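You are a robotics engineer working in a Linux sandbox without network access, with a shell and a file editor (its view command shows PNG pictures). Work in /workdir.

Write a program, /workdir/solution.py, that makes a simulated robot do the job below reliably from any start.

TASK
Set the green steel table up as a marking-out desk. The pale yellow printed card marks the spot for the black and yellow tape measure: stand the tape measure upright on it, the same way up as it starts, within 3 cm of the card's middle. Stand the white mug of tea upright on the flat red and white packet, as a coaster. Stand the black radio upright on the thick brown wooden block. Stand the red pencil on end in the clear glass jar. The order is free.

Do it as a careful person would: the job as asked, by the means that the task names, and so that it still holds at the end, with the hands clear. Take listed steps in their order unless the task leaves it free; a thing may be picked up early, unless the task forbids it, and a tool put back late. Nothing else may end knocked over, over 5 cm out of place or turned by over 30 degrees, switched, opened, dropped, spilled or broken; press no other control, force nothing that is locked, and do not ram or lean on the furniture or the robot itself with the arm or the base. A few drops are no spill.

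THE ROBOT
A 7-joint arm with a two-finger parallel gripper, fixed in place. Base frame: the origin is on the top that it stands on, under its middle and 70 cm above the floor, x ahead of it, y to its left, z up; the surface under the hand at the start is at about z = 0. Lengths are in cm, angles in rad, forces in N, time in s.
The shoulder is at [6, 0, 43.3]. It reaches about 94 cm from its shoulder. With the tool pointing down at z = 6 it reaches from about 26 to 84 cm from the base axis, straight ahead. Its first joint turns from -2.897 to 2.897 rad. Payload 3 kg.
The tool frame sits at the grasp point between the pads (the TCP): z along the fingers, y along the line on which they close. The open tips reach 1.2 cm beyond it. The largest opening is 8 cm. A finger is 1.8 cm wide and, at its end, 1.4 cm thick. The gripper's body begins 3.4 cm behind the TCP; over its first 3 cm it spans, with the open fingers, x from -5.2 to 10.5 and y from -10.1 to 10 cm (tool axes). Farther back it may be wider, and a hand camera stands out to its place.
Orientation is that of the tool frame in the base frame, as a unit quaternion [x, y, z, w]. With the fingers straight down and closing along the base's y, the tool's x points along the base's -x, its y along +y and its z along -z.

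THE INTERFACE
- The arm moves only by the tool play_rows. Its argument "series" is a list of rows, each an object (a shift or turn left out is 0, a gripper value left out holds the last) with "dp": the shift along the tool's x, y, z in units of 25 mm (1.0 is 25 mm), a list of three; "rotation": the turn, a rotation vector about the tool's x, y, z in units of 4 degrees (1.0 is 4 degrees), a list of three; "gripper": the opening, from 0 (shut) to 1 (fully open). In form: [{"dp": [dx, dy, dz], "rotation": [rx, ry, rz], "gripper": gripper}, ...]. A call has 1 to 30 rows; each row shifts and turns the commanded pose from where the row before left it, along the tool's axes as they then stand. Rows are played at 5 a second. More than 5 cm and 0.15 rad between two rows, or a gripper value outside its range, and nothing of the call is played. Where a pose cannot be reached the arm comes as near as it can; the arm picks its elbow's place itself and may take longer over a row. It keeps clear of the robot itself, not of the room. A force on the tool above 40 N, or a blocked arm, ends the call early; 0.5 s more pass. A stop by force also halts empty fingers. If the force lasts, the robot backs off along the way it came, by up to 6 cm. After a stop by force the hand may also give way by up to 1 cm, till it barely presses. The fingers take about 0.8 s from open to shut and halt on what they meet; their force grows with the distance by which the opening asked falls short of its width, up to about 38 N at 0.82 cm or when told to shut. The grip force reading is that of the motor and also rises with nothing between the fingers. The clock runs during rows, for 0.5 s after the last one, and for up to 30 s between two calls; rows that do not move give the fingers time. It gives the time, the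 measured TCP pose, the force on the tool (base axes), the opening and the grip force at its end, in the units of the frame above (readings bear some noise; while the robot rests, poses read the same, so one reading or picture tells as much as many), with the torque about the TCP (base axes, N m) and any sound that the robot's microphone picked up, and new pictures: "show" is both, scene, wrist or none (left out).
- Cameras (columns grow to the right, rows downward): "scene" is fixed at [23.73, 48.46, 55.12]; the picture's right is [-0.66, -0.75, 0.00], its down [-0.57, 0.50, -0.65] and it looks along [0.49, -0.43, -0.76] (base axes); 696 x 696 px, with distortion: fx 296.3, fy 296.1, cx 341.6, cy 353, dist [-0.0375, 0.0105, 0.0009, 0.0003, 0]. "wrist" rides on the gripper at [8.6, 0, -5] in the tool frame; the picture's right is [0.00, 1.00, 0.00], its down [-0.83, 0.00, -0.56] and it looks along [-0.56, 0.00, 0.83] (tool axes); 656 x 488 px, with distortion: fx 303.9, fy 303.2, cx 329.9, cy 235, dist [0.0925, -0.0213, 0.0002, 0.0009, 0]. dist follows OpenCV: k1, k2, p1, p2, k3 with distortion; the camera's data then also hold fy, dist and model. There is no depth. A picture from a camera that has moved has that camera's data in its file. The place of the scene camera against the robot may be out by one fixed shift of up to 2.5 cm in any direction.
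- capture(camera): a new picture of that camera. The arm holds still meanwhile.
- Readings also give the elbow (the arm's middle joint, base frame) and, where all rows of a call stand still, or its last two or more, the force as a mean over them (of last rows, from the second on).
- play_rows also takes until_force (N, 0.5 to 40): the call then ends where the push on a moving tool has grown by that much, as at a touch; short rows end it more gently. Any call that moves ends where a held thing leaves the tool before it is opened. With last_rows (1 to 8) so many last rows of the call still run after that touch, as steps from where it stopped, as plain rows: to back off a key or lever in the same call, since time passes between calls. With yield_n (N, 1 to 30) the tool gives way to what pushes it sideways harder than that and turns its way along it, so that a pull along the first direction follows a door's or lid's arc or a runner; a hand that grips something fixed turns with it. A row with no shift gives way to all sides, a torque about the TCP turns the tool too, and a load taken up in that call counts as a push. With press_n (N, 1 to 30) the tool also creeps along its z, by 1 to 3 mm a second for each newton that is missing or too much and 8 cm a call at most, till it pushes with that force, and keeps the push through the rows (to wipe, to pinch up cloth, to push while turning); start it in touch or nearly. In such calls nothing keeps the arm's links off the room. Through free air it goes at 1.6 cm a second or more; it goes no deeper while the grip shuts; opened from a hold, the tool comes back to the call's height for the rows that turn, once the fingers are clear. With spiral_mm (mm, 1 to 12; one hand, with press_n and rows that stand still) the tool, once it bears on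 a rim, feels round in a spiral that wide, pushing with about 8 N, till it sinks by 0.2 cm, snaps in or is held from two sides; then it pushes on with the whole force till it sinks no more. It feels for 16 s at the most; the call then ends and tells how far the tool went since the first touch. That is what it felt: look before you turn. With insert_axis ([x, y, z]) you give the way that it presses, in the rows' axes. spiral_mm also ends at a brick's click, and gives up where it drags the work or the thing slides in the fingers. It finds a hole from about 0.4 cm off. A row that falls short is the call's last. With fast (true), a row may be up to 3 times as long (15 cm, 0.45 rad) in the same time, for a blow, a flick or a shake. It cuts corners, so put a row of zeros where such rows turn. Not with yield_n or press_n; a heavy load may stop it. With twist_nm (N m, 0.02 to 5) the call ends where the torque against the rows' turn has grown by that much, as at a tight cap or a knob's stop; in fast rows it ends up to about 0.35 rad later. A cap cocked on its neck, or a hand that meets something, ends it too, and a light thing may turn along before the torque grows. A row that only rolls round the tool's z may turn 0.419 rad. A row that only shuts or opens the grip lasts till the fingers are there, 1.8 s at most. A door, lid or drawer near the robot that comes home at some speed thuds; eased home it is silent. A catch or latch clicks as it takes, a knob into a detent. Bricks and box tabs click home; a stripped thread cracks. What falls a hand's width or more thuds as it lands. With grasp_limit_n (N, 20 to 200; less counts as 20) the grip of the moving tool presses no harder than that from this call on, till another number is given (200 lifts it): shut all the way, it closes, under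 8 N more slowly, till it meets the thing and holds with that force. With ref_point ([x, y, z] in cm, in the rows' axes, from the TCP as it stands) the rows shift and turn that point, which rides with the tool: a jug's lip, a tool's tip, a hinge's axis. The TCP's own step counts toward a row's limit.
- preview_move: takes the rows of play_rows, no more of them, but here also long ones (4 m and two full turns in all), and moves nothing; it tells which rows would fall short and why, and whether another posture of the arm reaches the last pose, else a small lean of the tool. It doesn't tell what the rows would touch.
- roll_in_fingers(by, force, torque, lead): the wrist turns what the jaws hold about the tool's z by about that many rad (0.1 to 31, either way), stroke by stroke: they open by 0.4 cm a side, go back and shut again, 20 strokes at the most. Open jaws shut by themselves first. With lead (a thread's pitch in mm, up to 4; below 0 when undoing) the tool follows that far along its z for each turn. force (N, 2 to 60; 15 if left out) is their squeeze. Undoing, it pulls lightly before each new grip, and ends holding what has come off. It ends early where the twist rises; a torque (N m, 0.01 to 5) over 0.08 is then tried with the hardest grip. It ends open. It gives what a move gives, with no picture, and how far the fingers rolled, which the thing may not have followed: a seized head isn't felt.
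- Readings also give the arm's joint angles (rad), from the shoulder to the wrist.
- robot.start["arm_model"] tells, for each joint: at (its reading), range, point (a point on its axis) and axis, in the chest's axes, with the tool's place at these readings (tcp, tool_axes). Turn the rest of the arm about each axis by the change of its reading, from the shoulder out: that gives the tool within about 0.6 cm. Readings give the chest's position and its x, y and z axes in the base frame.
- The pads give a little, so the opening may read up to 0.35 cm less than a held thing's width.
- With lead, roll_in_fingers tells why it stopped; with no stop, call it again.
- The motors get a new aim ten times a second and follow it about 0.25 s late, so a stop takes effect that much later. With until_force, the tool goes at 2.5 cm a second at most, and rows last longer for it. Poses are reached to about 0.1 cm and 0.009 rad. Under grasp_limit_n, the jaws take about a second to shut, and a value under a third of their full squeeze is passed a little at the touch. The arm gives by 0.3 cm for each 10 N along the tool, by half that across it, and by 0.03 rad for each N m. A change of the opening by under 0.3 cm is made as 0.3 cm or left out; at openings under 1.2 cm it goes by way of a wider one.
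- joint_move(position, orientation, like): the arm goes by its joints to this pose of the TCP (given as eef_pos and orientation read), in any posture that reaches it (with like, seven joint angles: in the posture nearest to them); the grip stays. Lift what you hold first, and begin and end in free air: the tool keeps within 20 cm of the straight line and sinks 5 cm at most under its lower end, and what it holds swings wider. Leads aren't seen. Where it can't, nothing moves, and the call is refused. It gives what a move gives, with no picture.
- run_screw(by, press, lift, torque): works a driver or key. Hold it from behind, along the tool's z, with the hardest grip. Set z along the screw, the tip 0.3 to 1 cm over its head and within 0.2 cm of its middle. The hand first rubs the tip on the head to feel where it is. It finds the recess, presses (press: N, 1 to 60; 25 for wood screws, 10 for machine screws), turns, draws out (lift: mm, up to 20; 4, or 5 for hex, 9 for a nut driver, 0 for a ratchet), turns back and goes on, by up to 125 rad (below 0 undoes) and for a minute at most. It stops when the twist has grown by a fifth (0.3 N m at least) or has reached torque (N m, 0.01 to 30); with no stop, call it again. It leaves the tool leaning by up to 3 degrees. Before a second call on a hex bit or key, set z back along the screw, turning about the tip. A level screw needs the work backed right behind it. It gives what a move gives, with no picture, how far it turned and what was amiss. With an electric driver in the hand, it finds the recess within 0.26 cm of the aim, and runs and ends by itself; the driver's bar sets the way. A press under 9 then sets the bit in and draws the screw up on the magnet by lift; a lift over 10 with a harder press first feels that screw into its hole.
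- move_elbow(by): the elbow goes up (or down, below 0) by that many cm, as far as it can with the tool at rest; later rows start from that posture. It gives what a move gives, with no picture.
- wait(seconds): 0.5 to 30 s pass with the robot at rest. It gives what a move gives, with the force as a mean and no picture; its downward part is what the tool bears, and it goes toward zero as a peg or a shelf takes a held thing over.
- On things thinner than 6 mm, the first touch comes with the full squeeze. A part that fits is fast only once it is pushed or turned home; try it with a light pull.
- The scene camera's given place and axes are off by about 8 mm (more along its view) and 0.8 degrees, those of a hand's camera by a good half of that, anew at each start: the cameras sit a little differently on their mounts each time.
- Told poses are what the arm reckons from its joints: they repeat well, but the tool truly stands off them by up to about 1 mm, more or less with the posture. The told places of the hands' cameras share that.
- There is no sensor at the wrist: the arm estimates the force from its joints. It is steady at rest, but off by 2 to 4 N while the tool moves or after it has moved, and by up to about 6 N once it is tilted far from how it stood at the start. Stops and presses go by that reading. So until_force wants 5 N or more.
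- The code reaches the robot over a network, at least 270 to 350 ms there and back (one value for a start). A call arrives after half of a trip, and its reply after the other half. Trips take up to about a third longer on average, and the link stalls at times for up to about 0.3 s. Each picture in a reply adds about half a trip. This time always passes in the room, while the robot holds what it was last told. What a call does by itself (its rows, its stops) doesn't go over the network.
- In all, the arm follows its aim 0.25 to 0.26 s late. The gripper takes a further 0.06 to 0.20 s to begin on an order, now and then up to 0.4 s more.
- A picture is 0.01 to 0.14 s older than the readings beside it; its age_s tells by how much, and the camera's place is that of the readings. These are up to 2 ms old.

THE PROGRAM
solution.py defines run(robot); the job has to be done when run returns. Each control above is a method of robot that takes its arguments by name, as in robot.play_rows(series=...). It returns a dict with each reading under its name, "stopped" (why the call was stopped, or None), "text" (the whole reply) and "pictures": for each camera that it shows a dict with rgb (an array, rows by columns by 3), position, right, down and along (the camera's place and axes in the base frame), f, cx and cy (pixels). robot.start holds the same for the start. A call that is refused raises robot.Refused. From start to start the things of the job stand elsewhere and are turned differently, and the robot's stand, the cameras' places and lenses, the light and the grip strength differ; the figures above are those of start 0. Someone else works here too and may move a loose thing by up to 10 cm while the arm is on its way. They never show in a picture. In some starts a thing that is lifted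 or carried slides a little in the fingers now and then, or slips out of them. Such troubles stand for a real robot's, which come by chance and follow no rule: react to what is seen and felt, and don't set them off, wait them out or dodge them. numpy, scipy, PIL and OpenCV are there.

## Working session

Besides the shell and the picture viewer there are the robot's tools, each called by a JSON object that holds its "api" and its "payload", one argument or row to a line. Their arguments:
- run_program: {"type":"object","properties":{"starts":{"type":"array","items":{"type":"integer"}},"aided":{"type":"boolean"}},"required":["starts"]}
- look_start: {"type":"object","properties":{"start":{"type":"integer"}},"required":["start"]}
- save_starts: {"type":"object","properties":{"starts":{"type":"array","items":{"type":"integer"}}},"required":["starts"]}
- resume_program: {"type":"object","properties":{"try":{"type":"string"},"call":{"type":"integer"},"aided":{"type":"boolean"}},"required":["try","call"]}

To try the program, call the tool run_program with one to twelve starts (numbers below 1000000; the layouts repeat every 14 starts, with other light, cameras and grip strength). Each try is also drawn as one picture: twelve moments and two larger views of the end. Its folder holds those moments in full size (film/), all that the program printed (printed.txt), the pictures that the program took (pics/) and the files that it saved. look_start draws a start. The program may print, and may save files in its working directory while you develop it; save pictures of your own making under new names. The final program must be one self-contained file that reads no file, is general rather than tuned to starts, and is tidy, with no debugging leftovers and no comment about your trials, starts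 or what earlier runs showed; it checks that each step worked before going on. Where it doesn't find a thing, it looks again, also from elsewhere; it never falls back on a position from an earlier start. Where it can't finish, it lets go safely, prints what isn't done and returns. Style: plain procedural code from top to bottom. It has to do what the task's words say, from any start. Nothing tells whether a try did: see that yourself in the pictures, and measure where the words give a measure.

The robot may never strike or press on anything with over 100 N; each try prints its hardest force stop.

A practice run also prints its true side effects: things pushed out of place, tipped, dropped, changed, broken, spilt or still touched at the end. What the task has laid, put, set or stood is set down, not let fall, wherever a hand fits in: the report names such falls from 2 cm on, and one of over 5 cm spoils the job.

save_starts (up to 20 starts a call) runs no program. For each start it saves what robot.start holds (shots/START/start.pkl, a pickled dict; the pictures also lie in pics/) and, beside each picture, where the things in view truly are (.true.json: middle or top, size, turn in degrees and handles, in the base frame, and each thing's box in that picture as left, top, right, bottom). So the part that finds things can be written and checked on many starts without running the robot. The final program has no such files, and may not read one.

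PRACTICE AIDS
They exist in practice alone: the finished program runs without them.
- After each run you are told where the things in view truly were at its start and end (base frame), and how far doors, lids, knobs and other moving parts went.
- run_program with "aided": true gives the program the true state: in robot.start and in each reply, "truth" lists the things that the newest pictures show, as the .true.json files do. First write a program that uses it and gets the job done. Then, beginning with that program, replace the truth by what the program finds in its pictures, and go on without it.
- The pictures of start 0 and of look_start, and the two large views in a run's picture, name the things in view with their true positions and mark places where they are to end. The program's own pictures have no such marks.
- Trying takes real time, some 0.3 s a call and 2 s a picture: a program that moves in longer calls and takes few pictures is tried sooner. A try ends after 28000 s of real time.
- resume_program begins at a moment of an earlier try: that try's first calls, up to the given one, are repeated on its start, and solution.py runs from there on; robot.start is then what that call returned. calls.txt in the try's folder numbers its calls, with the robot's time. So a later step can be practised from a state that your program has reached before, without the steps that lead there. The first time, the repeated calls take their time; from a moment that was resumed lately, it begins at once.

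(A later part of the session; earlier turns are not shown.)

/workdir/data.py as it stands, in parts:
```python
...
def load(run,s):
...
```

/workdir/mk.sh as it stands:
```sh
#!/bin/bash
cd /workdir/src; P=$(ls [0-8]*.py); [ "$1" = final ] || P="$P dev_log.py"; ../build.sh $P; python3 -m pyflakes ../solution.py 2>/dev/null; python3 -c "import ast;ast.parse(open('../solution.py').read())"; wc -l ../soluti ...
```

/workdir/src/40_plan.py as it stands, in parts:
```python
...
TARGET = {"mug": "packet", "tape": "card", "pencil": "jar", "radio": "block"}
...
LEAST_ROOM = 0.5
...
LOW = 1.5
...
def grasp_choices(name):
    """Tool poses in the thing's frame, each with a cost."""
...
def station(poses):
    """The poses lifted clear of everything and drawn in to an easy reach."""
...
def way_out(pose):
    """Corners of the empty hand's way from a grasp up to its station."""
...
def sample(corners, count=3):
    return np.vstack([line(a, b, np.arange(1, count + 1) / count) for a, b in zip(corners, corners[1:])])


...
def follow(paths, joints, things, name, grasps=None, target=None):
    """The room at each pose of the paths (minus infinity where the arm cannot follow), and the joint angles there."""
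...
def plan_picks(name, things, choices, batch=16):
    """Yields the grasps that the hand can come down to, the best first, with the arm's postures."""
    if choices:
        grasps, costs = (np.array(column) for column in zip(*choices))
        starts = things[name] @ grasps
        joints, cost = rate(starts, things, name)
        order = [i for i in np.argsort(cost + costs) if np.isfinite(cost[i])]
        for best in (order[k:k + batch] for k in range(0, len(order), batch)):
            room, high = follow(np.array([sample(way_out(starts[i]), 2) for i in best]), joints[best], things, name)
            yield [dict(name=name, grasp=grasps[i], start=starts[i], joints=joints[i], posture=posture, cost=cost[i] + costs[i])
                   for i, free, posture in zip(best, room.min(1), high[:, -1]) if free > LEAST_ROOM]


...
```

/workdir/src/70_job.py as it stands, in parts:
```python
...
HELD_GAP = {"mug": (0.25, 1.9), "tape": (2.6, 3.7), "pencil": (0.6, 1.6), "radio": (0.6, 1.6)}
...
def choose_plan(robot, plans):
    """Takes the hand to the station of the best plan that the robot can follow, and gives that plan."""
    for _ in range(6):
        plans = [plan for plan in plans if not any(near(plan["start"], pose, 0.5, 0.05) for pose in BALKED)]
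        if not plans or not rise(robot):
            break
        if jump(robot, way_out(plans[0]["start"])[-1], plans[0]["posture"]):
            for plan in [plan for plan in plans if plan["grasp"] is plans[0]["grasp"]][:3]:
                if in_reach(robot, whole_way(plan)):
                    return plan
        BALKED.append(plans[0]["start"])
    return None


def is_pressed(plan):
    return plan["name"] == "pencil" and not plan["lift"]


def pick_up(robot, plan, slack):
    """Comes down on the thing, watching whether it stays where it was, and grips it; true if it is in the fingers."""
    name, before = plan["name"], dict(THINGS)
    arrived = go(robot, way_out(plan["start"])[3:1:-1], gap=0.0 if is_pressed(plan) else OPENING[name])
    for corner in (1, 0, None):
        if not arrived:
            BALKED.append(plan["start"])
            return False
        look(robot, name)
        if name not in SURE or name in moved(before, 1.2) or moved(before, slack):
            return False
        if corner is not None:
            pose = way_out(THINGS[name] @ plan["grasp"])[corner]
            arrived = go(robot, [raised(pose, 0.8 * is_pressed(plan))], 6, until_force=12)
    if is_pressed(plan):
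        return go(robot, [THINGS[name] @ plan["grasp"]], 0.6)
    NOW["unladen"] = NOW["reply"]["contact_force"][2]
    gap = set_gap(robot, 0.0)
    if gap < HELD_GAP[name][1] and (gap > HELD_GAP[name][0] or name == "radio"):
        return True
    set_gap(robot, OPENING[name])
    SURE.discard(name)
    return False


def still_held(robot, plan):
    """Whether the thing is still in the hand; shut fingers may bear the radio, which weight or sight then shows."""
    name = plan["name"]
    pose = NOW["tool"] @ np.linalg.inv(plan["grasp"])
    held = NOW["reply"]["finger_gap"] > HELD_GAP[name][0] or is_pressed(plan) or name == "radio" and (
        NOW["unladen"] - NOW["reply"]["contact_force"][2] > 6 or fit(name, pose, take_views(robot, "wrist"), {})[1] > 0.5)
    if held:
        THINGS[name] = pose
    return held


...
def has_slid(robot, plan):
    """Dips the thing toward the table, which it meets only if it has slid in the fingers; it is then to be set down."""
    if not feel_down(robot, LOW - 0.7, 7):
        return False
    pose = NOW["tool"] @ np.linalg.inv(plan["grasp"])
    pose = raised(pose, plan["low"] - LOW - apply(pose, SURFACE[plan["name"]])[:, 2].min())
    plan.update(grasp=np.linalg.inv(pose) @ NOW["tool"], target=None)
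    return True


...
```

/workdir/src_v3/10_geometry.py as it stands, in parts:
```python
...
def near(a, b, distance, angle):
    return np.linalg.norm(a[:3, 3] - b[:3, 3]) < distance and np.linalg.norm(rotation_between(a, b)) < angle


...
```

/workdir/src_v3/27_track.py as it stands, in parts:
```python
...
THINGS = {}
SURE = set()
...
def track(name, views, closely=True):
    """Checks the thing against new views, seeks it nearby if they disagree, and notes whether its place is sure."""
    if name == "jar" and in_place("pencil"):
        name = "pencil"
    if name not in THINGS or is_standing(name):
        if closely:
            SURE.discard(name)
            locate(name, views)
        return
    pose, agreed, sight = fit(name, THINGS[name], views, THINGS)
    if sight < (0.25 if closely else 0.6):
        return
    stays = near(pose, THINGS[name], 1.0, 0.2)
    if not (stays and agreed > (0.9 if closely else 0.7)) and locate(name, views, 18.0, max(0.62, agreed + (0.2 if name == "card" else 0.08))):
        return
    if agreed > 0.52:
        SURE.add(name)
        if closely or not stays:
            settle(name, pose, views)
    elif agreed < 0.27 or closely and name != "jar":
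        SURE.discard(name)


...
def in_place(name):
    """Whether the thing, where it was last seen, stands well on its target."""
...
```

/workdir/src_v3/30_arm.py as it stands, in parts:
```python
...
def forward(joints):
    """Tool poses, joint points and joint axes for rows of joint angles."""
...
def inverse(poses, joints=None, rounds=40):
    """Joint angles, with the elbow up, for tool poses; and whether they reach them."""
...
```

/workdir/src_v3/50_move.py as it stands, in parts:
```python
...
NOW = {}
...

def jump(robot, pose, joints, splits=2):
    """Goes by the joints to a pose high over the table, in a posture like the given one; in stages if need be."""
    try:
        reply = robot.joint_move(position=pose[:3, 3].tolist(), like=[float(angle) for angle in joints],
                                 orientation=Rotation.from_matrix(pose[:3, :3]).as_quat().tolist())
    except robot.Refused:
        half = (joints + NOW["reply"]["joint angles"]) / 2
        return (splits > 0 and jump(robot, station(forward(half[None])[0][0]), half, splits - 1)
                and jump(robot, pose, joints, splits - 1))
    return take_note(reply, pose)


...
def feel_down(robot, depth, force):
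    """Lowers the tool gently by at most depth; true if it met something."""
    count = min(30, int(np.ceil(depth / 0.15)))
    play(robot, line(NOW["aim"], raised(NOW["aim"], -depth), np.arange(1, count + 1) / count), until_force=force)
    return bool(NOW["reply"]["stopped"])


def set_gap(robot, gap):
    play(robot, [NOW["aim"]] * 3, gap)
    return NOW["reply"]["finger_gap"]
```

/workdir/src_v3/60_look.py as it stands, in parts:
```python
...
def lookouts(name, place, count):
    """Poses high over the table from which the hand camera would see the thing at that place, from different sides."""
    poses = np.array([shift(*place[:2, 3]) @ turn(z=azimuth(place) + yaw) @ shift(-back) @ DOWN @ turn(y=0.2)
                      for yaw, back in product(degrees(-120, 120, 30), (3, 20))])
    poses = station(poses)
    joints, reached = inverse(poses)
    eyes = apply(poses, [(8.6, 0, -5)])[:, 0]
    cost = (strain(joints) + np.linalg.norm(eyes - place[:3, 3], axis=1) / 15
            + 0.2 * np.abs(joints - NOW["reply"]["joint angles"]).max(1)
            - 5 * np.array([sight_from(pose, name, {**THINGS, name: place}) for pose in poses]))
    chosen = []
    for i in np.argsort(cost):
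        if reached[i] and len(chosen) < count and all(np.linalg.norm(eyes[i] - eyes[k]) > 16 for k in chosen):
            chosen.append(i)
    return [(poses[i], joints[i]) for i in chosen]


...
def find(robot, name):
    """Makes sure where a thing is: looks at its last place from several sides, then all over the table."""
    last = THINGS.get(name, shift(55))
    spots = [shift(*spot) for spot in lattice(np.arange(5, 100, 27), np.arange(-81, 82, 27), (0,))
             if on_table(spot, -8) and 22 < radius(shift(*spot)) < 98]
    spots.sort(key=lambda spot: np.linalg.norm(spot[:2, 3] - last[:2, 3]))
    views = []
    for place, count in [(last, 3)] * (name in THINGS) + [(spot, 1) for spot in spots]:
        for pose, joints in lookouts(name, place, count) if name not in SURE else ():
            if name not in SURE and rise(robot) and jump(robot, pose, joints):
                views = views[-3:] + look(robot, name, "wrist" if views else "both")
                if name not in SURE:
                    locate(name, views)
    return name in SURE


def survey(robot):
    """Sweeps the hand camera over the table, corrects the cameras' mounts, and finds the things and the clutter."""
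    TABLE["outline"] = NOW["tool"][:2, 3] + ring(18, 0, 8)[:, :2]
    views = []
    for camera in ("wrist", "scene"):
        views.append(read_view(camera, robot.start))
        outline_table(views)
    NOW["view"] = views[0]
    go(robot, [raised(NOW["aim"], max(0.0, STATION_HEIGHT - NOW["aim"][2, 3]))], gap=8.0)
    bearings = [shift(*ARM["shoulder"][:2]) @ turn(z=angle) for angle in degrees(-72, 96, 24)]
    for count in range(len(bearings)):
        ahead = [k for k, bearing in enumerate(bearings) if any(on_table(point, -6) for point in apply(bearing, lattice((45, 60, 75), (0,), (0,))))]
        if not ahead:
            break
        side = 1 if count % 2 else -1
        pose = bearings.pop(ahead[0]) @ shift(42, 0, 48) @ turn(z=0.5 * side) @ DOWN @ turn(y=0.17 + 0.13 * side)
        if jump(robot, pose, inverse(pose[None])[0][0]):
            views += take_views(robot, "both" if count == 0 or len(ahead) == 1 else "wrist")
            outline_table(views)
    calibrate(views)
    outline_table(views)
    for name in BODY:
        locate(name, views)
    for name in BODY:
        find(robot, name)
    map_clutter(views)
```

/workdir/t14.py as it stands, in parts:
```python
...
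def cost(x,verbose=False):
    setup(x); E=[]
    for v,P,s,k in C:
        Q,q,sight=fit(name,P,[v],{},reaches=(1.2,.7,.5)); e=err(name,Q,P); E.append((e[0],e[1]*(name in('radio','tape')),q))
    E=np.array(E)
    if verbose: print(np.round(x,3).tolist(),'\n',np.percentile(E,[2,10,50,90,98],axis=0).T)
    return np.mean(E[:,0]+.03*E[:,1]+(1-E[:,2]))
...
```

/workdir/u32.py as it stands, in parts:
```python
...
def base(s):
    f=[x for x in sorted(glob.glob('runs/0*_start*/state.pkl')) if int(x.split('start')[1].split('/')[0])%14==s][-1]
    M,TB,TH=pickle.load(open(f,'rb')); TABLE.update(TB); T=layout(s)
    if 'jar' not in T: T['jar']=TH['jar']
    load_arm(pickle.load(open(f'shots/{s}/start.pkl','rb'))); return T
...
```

View /workdir/v/a.png

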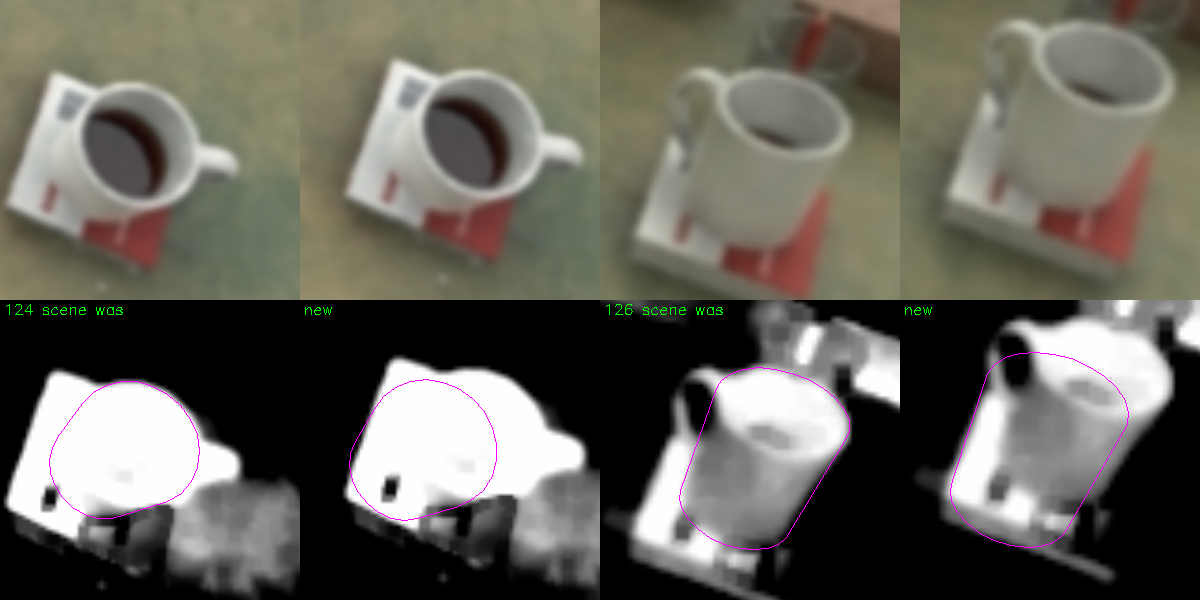

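```bash
cd /workdir && python - <<'E'
p='src/27_track.py'; s=open(p).read()
s=s.replace('''    stays = near(pose, THINGS[name], 1.0, 0.2)
    if not (stays and''','''    stays = near(pose, THINGS[name], 1.0, 0.2)
    if not closely and any(in_place(job) for job in TARGET if name in (job, TARGET[job])):
        # Stacked things blur into each other from afar: such a view only confirms them, or calls for a closer one.
        (SURE.add if stays and agreed > 0.52 else SURE.discard)(name)
        return
    if not (stays and''')
open(p,'w').write(s)
E
grep "joint" runs/013_start126/dev.txt | head -9 | cut -c1-150; grep "joint" runs/012_start112/dev.txt | head -16 | tail -11| cut -c1-150; grep -c REFUSED runs/01[123]*/dev.txt | grep -v ":0"; python - <<'E'
import pickle,numpy as np
L=pickle.load(open('/workdir/runs/013_start126/log.pkl','rb'))
for name,kw,r in L:
    if name=='joint_move' and 14<=r['n']<=27: print(r['n'],np.round(kw['position'],1),np.round(kw['like'],2),r['joint angles'],r['elbow'])
print([r['text'] for n,k,r in L if r.get('n')==19][0])
E
```

```text
   #2 joint 0  t6 [18.95, -40.0, 48.0] F [-0.4, 0.2, 0.1] gap 8.0 q [-1.2, -0.4, -0.0, 2.4, 0.0, 1.2, 0.5]
   #4 joint 0  t9 [34.13, -31.23, 48.02] F [-0.5, 0.0, 2.0] gap 8.0 q [-0.8, -0.2, -0.0, 2.2, -0.1, 1.5, -0.4]
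   #6 joint 0  t13 [44.33, -17.04, 48.02] F [-1.3, 0.6, -0.2] gap 8.0 q [-0.4, -0.4, -0.0, 2.4, 0.0, 1.2, 0.5]
   #8 joint 0  t16 [48.0, 0.02, 48.01] F [-0.9, -0.9, 1.0] gap 8.0 q [0.0, -0.2, 0.0, 2.2, -0.1, 1.5, -0.4]
   #10 joint 0  t20 [44.39, 17.11, 48.04] F [-0.5, 0.7, 0.2] gap 8.0 q [0.4, -0.4, -0.0, 2.4, 0.0, 1.2, 0.5]
   #12 joint 0  t23 [34.07, 31.26, 47.97] F [-0.3, 2.0, 1.0] gap 8.0 q [0.9, -0.3, 0.0, 2.2, -0.1, 1.5, -0.4]
   #14 joint 0  t27 [18.98, 39.92, 48.02] F [-0.6, 0.0, -0.8] gap 8.0 q [1.2, -0.4, 0.0, 2.4, 0.0, 1.2, 0.5]
   #16 joint 0  t30 [1.59, 41.78, 48.01] F [-0.2, 1.3, 0.6] gap 8.0 q [1.7, -0.2, 0.1, 2.2, -0.1, 1.5, -0.4]
   #18 joint_move REFUSED it found no way there; nothing moved
   #12 joint 0  t24 [34.06, 31.22, 47.99] F [1.4, 0.4, 0.8] gap 8.0 q [0.9, -0.3, 0.0, 2.2, -0.1, 1.5, -0.4]
   #14 joint 0  t27 [18.93, 39.99, 47.98] F [1.0, 0.4, -0.7] gap 8.0 q [1.2, -0.4, 0.0, 2.4, 0.0, 1.2, 0.5]
   #16 joint 0  t31 [1.59, 41.74, 48.01] F [1.8, 1.0, 0.0] gap 8.0 q [1.7, -0.3, 0.0, 2.2, -0.1, 1.5, -0.4]
   #18 joint_move REFUSED it found no way there; nothing moved
   #19 joint 0  t65 [23.99, 37.91, 40.01] F [-1.2, 0.0, 0.4] gap 8.0 q [1.7, 0.2, -0.6, 2.0, 0.2, 1.8, -1.3]
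   #20 joint_move REFUSED it found no way there; nothing moved
   #21 joint 0  t67 [34.3, 31.06, 40.0] F [1.2, 0.5, -1.7] gap 8.0 q [2.1, 0.5, -1.4, 2.0, 0.3, 1.8, -1.9]
   #22 joint_move REFUSED it found no way there; nothing moved
   #23 joint 0  t71 [43.17, 21.62, 40.05] F [-0.1, -0.1, -1.1] gap 8.0 q [0.6, -0.4, 0.0, 2.6, -0.2, 0.9, -2.0]
   #45 joint 0  t132 [67.07, 13.86, 39.97] F [-0.3, 0.4, 0.1] gap 3.6 q [0.3, 0.3, 0.0, 1.8, -0.2, 1.1, -1.5]
   #47 joint 0  t159 [49.33, -4.14, 39.98] F [1.8, 0.3, -0.1] gap 3.6 q [-0.1, -0.3, -0.0, 2.5, -0.0, 1.0, -2.6]
runs/012_start112/dev.txt:3
runs/013_start126/dev.txt:6
14 [19.  39.9 48. ] [ 1.25 -0.4  -0.    2.35  0.02  1.23  0.49] [1.204, -0.401, 0.04, 2.353, 0.035, 1.227, 0.475] [3.99, -4.31, 75.61]
16 [ 1.6 41.8 48. ] [ 1.73 -0.25  0.    2.18 -0.13  1.48 -0.41] [1.674, -0.25, 0.056, 2.18, -0.117, 1.484, -0.421] [5.5, 0.11, 76.0]
19 [23.9 38.  40. ] [ 2.04  0.49 -0.94  2.35  0.43  1.37 -1.61] [1.707, 0.192, -0.667, 1.951, 0.168, 1.829, -1.346] [9.41, 12.98, 73.12]
21 [34.3 31.1 40. ] [ 2.06  0.71 -1.31  2.24  0.58  1.54 -2.07] [2.115, 0.471, -1.454, 2.002, 0.344, 1.799, -1.906] [5.08, 17.3, 70.99]
24 [37.3 28.1 40. ] [ 2.3   0.88 -1.69  2.28  0.66  1.49 -2.33] [2.347, 0.801, -1.81, 2.199, 0.553, 1.588, -2.288] [-3.31, 20.81, 66.71]
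27 [45.3 20.6 40. ] [ 0.48 -0.27  0.    2.46 -0.    0.96  0.96] [0.504, -0.276, -0.019, 2.457, -0.005, 0.958, 0.967] [5.51, -0.5, 76.0]
t: 63.8
eef_pos: [23.95, 37.98, 39.98]
orientation: [0.847, -0.368, -0.085, 0.374]
contact_force: [0.4, 0.5, 0.7]
torque: [0.14, 0.0, 0.07]
finger_gap: 8.0
grip_force: 0.0
joint angles: [1.707, 0.192, -0.667, 1.951, 0.168, 1.829, -1.346]
elbow: [9.41, 12.98, 73.12]
chest position: [0.01, -0.01, 43.31]
chest axes: [[1.0, -0.0001, 0.0], [0.0001, 1.0, 0.0], [0.0, 0.0, 1.0]]
```

```bash
cd /workdir && cat > u34.py <<'E'
from u32 import *
for s in (0,4,5,8,11,12):
    T=base(s); out=[]
    for n in TARGET:
        picks=[p for b,_ in zip(plan_picks(n,T,grasp_choices(n)),range(2)) for p in b]
        if not picks: continue
        S=np.array([way_out(p['start'])[-1] for p in picks]); j,ok=inverse(S); old=np.array([p['posture'] for p in picks])
        out.append('%s n%d oldodd %d newodd %d unreached %d dq7 %.1f'%(n,len(picks),(abs(old[:,2])>.4).sum(),(abs(j[:,2])>.4).sum(),(~ok).sum(),np.abs(j[:,6]-np.array([p['joints'][6] for p in picks])).max()))
    print(s,out)
E
OMP_NUM_THREADS=1 python u34.py
```

```text
0 ['mug n32 oldodd 0 newodd 0 unreached 0 dq7 0.0', 'tape n8 oldodd 0 newodd 0 unreached 0 dq7 0.2', 'pencil n15 oldodd 5 newodd 0 unreached 0 dq7 0.6', 'radio n32 oldodd 0 newodd 0 unreached 0 dq7 0.0']
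4 ['tape n32 oldodd 0 newodd 0 unreached 0 dq7 0.3', 'pencil n21 oldodd 2 newodd 0 unreached 0 dq7 0.4', 'radio n32 oldodd 0 newodd 0 unreached 0 dq7 0.4']
5 ['mug n17 oldodd 0 newodd 0 unreached 0 dq7 0.6', 'tape n30 oldodd 0 newodd 0 unreached 0 dq7 0.1', 'pencil n15 oldodd 0 newodd 0 unreached 0 dq7 0.6', 'radio n32 oldodd 0 newodd 0 unreached 0 dq7 0.0']
8 ['mug n32 oldodd 0 newodd 0 unreached 0 dq7 0.0', 'tape n6 oldodd 0 newodd 0 unreached 0 dq7 0.3', 'pencil n23 oldodd 0 newodd 0 unreached 0 dq7 0.3', 'radio n32 oldodd 0 newodd 0 unreached 0 dq7 0.4']
11 ['mug n32 oldodd 0 newodd 0 unreached 0 dq7 0.0', 'tape n28 oldodd 0 newodd 0 unreached 0 dq7 0.3', 'pencil n8 oldodd 0 newodd 0 unreached 0 dq7 0.1', 'radio n16 oldodd 0 newodd 0 unreached 0 dq7 0.3']
12 ['mug n32 oldodd 0 newodd 0 unreached 0 dq7 0.0', 'tape n32 oldodd 0 newodd 0 unreached 0 dq7 0.4', 'pencil n17 oldodd 0 newodd 0 unreached 0 dq7 0.1', 'radio n20 oldodd 0 newodd 0 unreached 0 dq7 0.4']
```

```bash
cd /workdir && python - <<'E'
def sub(p,*pairs):
    s=open(p).read()
    for a,b in pairs:
        assert s.count(a)==1,(p,a)
        s=s.replace(a,b)
    open(p,'w').write(s)
sub('src/50_move.py',('''def jump(robot, pose, joints, splits=2):
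    """Goes by the joints to a pose high over the table, in a posture like the given one; in stages if need be."""
    try:
        reply = robot.joint_move(position=pose[:3, 3].tolist(), like=[float(angle) for angle in joints],
''','''def jump(robot, pose, splits=2):
    """Goes by the joints to a pose high over the table, with the elbow up; in stages if need be."""
    joints = inverse(pose[None])[0]
    try:
        reply = robot.joint_move(position=pose[:3, 3].tolist(), like=joints[0].tolist(),
'''),('''        half = (joints + NOW["reply"]["joint angles"]) / 2
        return (splits > 0 and jump(robot, station(forward(half[None])[0][0]), half, splits - 1)
                and jump(robot, pose, joints, splits - 1))
''','''        halfway = station(forward((joints + NOW["reply"]["joint angles"]) / 2)[0][0])
        return splits > 0 and jump(robot, halfway, splits - 1) and jump(robot, pose, splits - 1)
'''))
sub('src/60_look.py',('return [(poses[i], joints[i]) for i in chosen]','return poses[chosen]'),
 ('for pose, joints in lookouts(','for pose in lookouts('),('jump(robot, pose, joints)','jump(robot, pose)'),
 ('jump(robot, pose, inverse(pose[None])[0][0])','jump(robot, pose)'))
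sub('src/70_job.py',(', plans[0]["posture"])',')'))
sub('src/40_plan.py',('''the best first, with the arm's postures."""''','''in batches, the best first."""'''),
('''            room, high = follow(np.array([sample(way_out(starts[i]), 2) for i in best]), joints[best], things, name)
            yield [dict(name=name, grasp=grasps[i], start=starts[i], joints=joints[i], posture=posture, cost=cost[i] + costs[i])
                   for i, free, posture in zip(best, room.min(1), high[:, -1]) if free > LEAST_ROOM]
''','''            rooms, _ = follow(np.array([sample(way_out(starts[i]), 2) for i in best]), joints[best], things, name)
            yield [dict(name=name, grasp=grasps[i], start=starts[i], joints=joints[i], cost=cost[i] + costs[i])
                   for i, room in zip(best, rooms.min(1)) if room > LEAST_ROOM]
'''))
E
./mk.sh; grep -n "LOCATE pencil False" -B4 -A8 runs/013_start125/dev.txt | cut -c1-160;  grep -n "PLAN radio" -A26 runs/013_start123/dev.txt | head -40| cut -c1-200
```

```text
1523 ../solution.py
43-  track jar sure q0.00 s0.00 (47.3 -20.6 0.0 y0)
44-   #29 play_ 12  t99 [47.55, -21.82, 12.7] F [-2.7, -5.1, 4.1] gap 1.18 q [-1.4, 1.2, 0.8, 1.6, 0.0, 1.6, -2.4]
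45-   #30 play_ 24  t103 [47.63, -21.84, 10.78] F [-0.9, -5.1, 3.1] gap 1.18 q [-1.4, 1.3, 0.7, 1.6, -0.0, 1.6, -2.4] stopped in row 17: the force on the tool c
46-   #31 play_ 1 both t104 [47.63, -21.85, 10.78] F [-0.9, -5.1, 2.9] gap 1.18 q [-1.4, 1.3, 0.7, 1.6, -0.0, 1.6, -2.4]
47:  LOCATE pencil False 
48-  track jar sure q0.00 s0.00 (47.3 -20.6 0.0 y0)
49-CARRY pencil->jar True dz 0.22
50-   #32 play_ 3  t107 [47.63, -21.85, 10.77] F [-1.0, -5.1, 2.2] gap 3.58 q [-1.4, 1.3, 0.7, 1.6, -0.0, 1.6, -2.4]
51-   #33 play_ 7  t110 [48.22, -24.26, 14.1] F [-1.8, -4.9, 1.4] gap 3.58 q [-1.4, 1.2, 0.8, 1.5, 0.0, 1.7, -2.4]
52-   #34 play_ 17  t114 [50.59, -33.03, 39.96] F [-1.4, -5.1, 0.7] gap 3.58 q [-1.4, 1.0, 0.9, 1.1, 0.2, 2.2, -2.2]
53-   #35 joint 0  t117 [44.98, -21.97, 39.93] F [0.9, -0.9, 0.6] gap 3.58 q [-0.4, -0.2, -0.0, 2.4, -0.2, 1.1, -0.9]
54-   #36 play_ 1 both t118 [44.98, -21.97, 40.03] F [1.0, -1.3, 0.1] gap 3.58 q [-0.4, -0.2, -0.0, 2.4, -0.2, 1.1, -0.9]
55-  LOCATE pencil True (48.0 -20.4 5.9 y-135)
54:PLAN radio->block c3.8 g[ 0.   0.  17.1] ax[ 0.09 -0.   -1.  ] lift8 place(63.6 12.9 23.1 y-99)
55-   #35 play_ 10  t142 [35.76, 3.93, 26.04] F [-0.7, -1.1, 2.2] gap 3.59 q [0.1, -0.4, 0.0, 3.0, 0.1, 0.6, 0.5]
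56-   #36 play_ 1 both t143 [35.77, 3.93, 26.06] F [-0.8, -1.0, 2.1] gap 3.59 q [0.1, -0.4, 0.0, 3.0, 0.1, 0.6, 0.5]
57-  track radio sure q0.92 s1.47 (35.4 4.2 0.0 y157)
58-   #37 play_ 8  t147 [35.59, 4.11, 21.29] F [0.2, -1.2, 2.1] gap 3.59 q [0.1, -0.2, 0.0, 3.0, 0.1, 0.4, 0.4]
59-   #38 play_ 1 both t148 [35.58, 4.1, 21.3] F [0.2, -1.3, 2.1] gap 3.59 q [0.1, -0.2, 0.0, 3.0, 0.1, 0.4, 0.4]
60-  track radio sure q0.89 s1.23 (35.4 4.1 0.0 y157)
61-   #39 play_ 7  t152 [35.39, 4.16, 17.06] F [-1.2, -1.9, 2.1] gap 3.59 q [0.2, -0.0, 0.0, 3.0, 0.2, 0.2, 0.4]
62-   #40 play_ 1 both t153 [35.39, 4.15, 17.07] F [-1.2, -1.8, 2.1] gap 3.59 q [0.2, -0.0, 0.0, 3.0, 0.2, 0.2, 0.4]
63-  track radio sure q0.88 s0.88 (35.4 4.1 0.0 y157)
64-   #41 play_ 3  t155 [35.38, 4.15, 17.07] F [-1.1, -1.8, 2.0] gap 0.0 q [0.2, -0.0, 0.0, 3.0, 0.2, 0.2, 0.4]
65-PICK radio True
66-   #42 play_ 4  t157 [35.38, 4.22, 18.25] F [-1.7, -0.1, -9.2] gap 0.0 q [0.2, -0.1, 0.0, 3.0, 0.2, 0.3, 0.4]
67-   #43 play_ 6  t159 [38.94, 4.99, 18.23] F [-0.5, -1.0, -9.7] gap 0.0 q [0.2, 0.0, 0.0, 2.9, 0.1, 0.3, 0.2]
68-   #44 play_ 1 both t160 [38.94, 4.99, 18.23] F [-0.7, -1.3, -9.8] gap 0.0 q [0.2, 0.0, 0.0, 2.9, 0.1, 0.3, 0.2]
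69-  track block sure q1.00 s1.00 (63.6 12.7 0.0 y80)
70-   #45 play_ 6  t163 [38.89, 4.96, 17.35] F [-1.8, -2.0, -4.9] gap 0.0 q [0.2, 0.1, 0.0, 2.9, 0.1, 0.3, 0.2] stopped in row 6: the force on the tool changed by as much as was asked
71-SLID
72-CARRY radio->None False dz -5.72
73-ANEW None len14
74-   #46 play_ 4  t166 [38.87, 5.01, 18.77] F [-0.2, -0.2, -9.7] gap 0.0 q [0.2, -0.0, 0.0, 2.9, 0.1, 0.4, 0.2]
75-   #47 play_ 3  t168 [40.13, 3.81, 18.72] F [-0.3, -0.5, -9.8] gap 0.0 q [0.1, 0.0, -0.0, 2.8, 0.1, 0.4, 0.2]
76-   #48 play_ 1 both t169 [40.12, 3.81, 18.8] F [-0.8, -0.4, -9.5] gap 0.0 q [0.1, 0.0, -0.0, 2.8, 0.1, 0.4, 0.2]
77-   #49 play_ 12  t172 [40.15, 3.73, 26.79] F [0.7, -1.5, -9.7] gap 0.0 q [0.1, -0.3, -0.0, 2.8, 0.0, 0.7, 0.2]
78-   #50 play_ 11  t176 [46.95, -6.94, 26.75] F [0.4, -1.0, -8.6] gap 0.0 q [-0.0, -0.1, -0.2, 2.6, -0.0, 0.7, 0.0]
79-   #51 play_ 1 both t177 [46.95, -6.92, 26.76] F [0.3, -1.3, -8.7] gap 0.0 q [-0.0, -0.1, -0.2, 2.6, -0.0, 0.7, 0.0]
80-   #52 play_ 9  t181 [46.98, -7.0, 19.5] F [-0.3, -1.3, -9.1] gap 0.0 q [-0.0, 0.1, -0.1, 2.6, 0.0, 0.5, -0.0]
--
95:PLAN radio->block c1.4 g[ 0.  0. 17.] ax[-0.  0. -1.] lift8 place(63.6 12.7 23.0 y-100)
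96-   #65 play_ 8  t226 [46.37, -7.42, 25.96] F [-0.1, -0.7, 2.5] gap 3.63 q [-0.2, -0.1, -0.0, 2.7, -0.0, 0.5, -0.0]
97-   #66 play_ 1 both t227 [46.36, -7.43, 25.98] F [0.0, -0.5, 2.5] gap 3.63 q [-0.2, -0.1, -0.0, 2.7, -0.0, 0.5, -0.0]
98-  track radio sure q0.92 s1.48 (46.4 -7.5 0.0 y170)
99-   #67 play_ 8  t231 [46.37, -7.45, 21.23] F [-1.2, -1.9, 1.1] gap 3.63 q [-0.2, 0.1, -0.0, 2.7, 0.0, 0.4, -0.0]
100-   #68 play_ 1 both t232 [46.37, -7.46, 21.25] F [-1.2, -2.0, 1.0] gap 3.63 q [-0.2, 0.1, -0.0, 2.7, 0.0, 0.4, -0.0]
101-  track radio sure q0.94 s1.14 (46.4 -7.5 0.0 y170)
102-   #69 play_ 7  t235 [46.4, -7.45, 17.06] F [-1.5, -1.9, 1.6] gap 3.63 q [-0.2, 0.2, -0.0, 2.7, 0.0, 0.3, -0.0]
103-   #70 play_ 1 both t236 [46.39, -7.44, 17.06] F [-1.5, -1.8, 1.6] gap 3.63 q [-0.2, 0.2, -0.0, 2.7, 0.0, 0.3, -0.0]
104-  track radio sure q0.88 s0.92 (46.4 -7.5 0.0 y170)
105-   #71 play_ 3  t239 [46.39, -7.44, 17.06] F [-1.5, -1.8, 1.7] gap 0.0 q [-0.2, 0.2, -0.0, 2.7, 0.0, 0.3, -0.0]
106-PICK radio True
```

```bash
cd /workdir && grep -n "PLAN radio" -A22 runs/013_start124/dev.txt | tail -24 | cut -c1-200; grep -n "LOST pencil" -A22 runs/013_start120/dev.txt | cut -c1-140 | grep -v "#" 
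```

```text
--
251:PLAN radio->block c7.2 g[ 1.5 -0.1 17.6] ax[-0.17 -0.17 -0.97] lift8 place(68.1 11.6 23.6 y140)
252-   #151 play_ 11  t553 [31.45, 10.22, 26.55] F [0.7, -0.1, 2.6] gap 3.59 q [0.4, -0.4, 0.0, 3.0, -0.1, 0.8, 0.5]
253-   #152 play_ 1 both t554 [31.44, 10.2, 26.53] F [0.5, -0.4, 2.6] gap 3.59 q [0.4, -0.4, 0.0, 3.0, -0.1, 0.8, 0.5]
254-  track radio sure q0.88 s1.39 (29.2 9.4 0.0 y3)
255-   #153 play_ 8  t557 [31.03, 9.66, 21.77] F [0.7, 1.6, 2.1] gap 3.59 q [0.4, -0.2, 0.0, 3.0, -0.2, 0.6, 0.5]
256-   #154 play_ 1 both t558 [31.03, 9.66, 21.78] F [0.7, 1.6, 2.1] gap 3.59 q [0.4, -0.2, 0.0, 3.0, -0.2, 0.6, 0.5]
257-  track radio sure q0.96 s1.12 (29.2 9.4 0.0 y2)
258-   #155 play_ 7  t562 [30.64, 9.26, 17.59] F [0.2, 0.3, 3.2] gap 3.59 q [0.4, -0.1, 0.0, 3.0, -0.2, 0.5, 0.6]
259-   #156 play_ 1 both t563 [30.65, 9.27, 17.6] F [0.1, 0.3, 3.2] gap 3.59 q [0.4, -0.1, 0.0, 3.0, -0.2, 0.5, 0.6]
260-  track radio sure q0.92 s0.84 (29.2 9.4 0.0 y4)
261-   #157 play_ 3  t565 [30.65, 9.25, 17.59] F [1.0, -0.8, 2.9] gap 1.11 q [0.4, -0.1, 0.0, 3.0, -0.2, 0.5, 0.6]
262-PICK radio True
263-   #158 play_ 4  t567 [30.66, 9.36, 19.02] F [0.5, 1.3, -8.6] gap 1.11 q [0.4, -0.1, 0.0, 3.0, -0.2, 0.5, 0.5]
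264-   #159 play_ 16  t571 [44.28, -5.21, 19.07] F [0.1, 1.0, -8.6] gap 1.11 q [0.1, 0.1, -0.2, 2.6, -0.2, 0.6, 0.3]
265-   #160 play_ 16  t575 [57.18, -3.52, 19.08] F [-0.1, 0.3, -9.5] gap 1.11 q [0.1, 0.4, -0.2, 2.2, -0.0, 0.8, 0.5]
266-   #161 play_ 1 both t576 [57.15, -3.54, 19.06] F [0.0, 0.3, -9.5] gap 1.11 q [0.1, 0.4, -0.2, 2.2, -0.0, 0.8, 0.5]
267-  track block sure q1.00 s0.48 (67.2 12.8 0.0 y142)
268-   #162 play_ 6  t578 [57.23, -3.57, 18.5] F [1.6, -0.2, -5.1] gap 1.11 q [0.1, 0.4, -0.2, 2.2, -0.0, 0.8, 0.4]
269-   #163 play_ 12  t582 [57.08, -3.54, 25.81] F [-1.1, 0.9, -8.9] gap 1.11 q [0.1, 0.3, -0.2, 2.2, -0.1, 0.9, 0.5]
270-   #164 play_ 15  t586 [68.1, 11.54, 25.83] F [-0.5, 0.1, -8.5] gap 1.11 q [0.3, 0.6, -0.1, 1.7, 0.1, 1.2, 0.8]
271-   #165 play_ 1 both t586 [68.1, 11.53, 25.85] F [-0.5, 0.1, -8.4] gap 1.11 q [0.3, 0.6, -0.1, 1.7, 0.1, 1.2, 0.8]
272-  track block sure q1.00 s0.55 (67.3 12.8 0.0 y141)
273-   #166 play_ 4  t588 [68.45, 11.76, 25.75] F [-0.9, -0.8, -10.0] gap 1.11 q [0.3, 0.6, -0.1, 1.6, 0.1, 1.2, 0.8]
37:LOST pencil
38:LOST pencil
42-  track pencil sure q1.00 s2.00 (62.3 -35.4 0.0 y46)
43-JOB pencil try 1 in_place False cpu 55
45-PLAN pencil->jar c3.8 g[4.7 0.  1.6] ax[-0.26  0.   -0.97] lift11 place(56.3 -19.1 10.6 y-90)
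48-  track pencil sure q1.00 s1.73 (62.2 -35.5 0.0 y46)
51-  LOCATE pencil True (66.7 -29.4 0.0 y46)
52-  track pencil sure q0.07 s1.42 (66.7 -29.4 0.0 y46)
53-PICK pencil False
54-JOB pencil try 2 in_place False cpu 99
57-PLAN pencil->jar c3.8 g[4.7 0.  1.6] ax[-0.34  0.   -0.94] lift11 place(56.6 -19.1 10.6 y-75)
60-  track pencil sure q1.00 s2.00 (66.7 -29.5 0.0 y46)
```

```bash
cd /workdir && python - <<'E'
p='src/70_job.py'; s=open(p).read()
a='''    if not feel_down(robot, LOW - 0.7, 7):
        return False
'''
assert a in s
s=s.replace(a,'''    if not (is_pinched(plan["name"]) and feel_down(robot, LOW - 0.7, 7)):
        return False
''')
a='''    held = NOW["reply"]["finger_gap"] > HELD_GAP[name][0] or is_pressed(plan)'''
assert a in s
s=s.replace(a,'''    held = is_pinched(name) or is_pressed(plan)''')
a='''def is_pressed(plan):
    return plan["name"] == "pencil" and not plan["lift"]
'''
s=s.replace(a,'''def is_pinched(name):
    return NOW["reply"]["finger_gap"] > HELD_GAP[name][0]


def is_pressed(plan):
    return plan["name"] == "pencil" and not plan["lift"]
''')
a='''    gap = set_gap(robot, 0.0)
    if gap < HELD_GAP[name][1] and (gap > HELD_GAP[name][0] or name == "radio"):
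'''
assert a in s
s=s.replace(a,'''    if set_gap(robot, 0.0) < HELD_GAP[name][1] and (is_pinched(name) or name == "radio"):
''')
open(p,'w').write(s)
E
./mk.sh; cat > res.py <<'E'
E
rm res.py
```

```text
1526 ../solution.py
```

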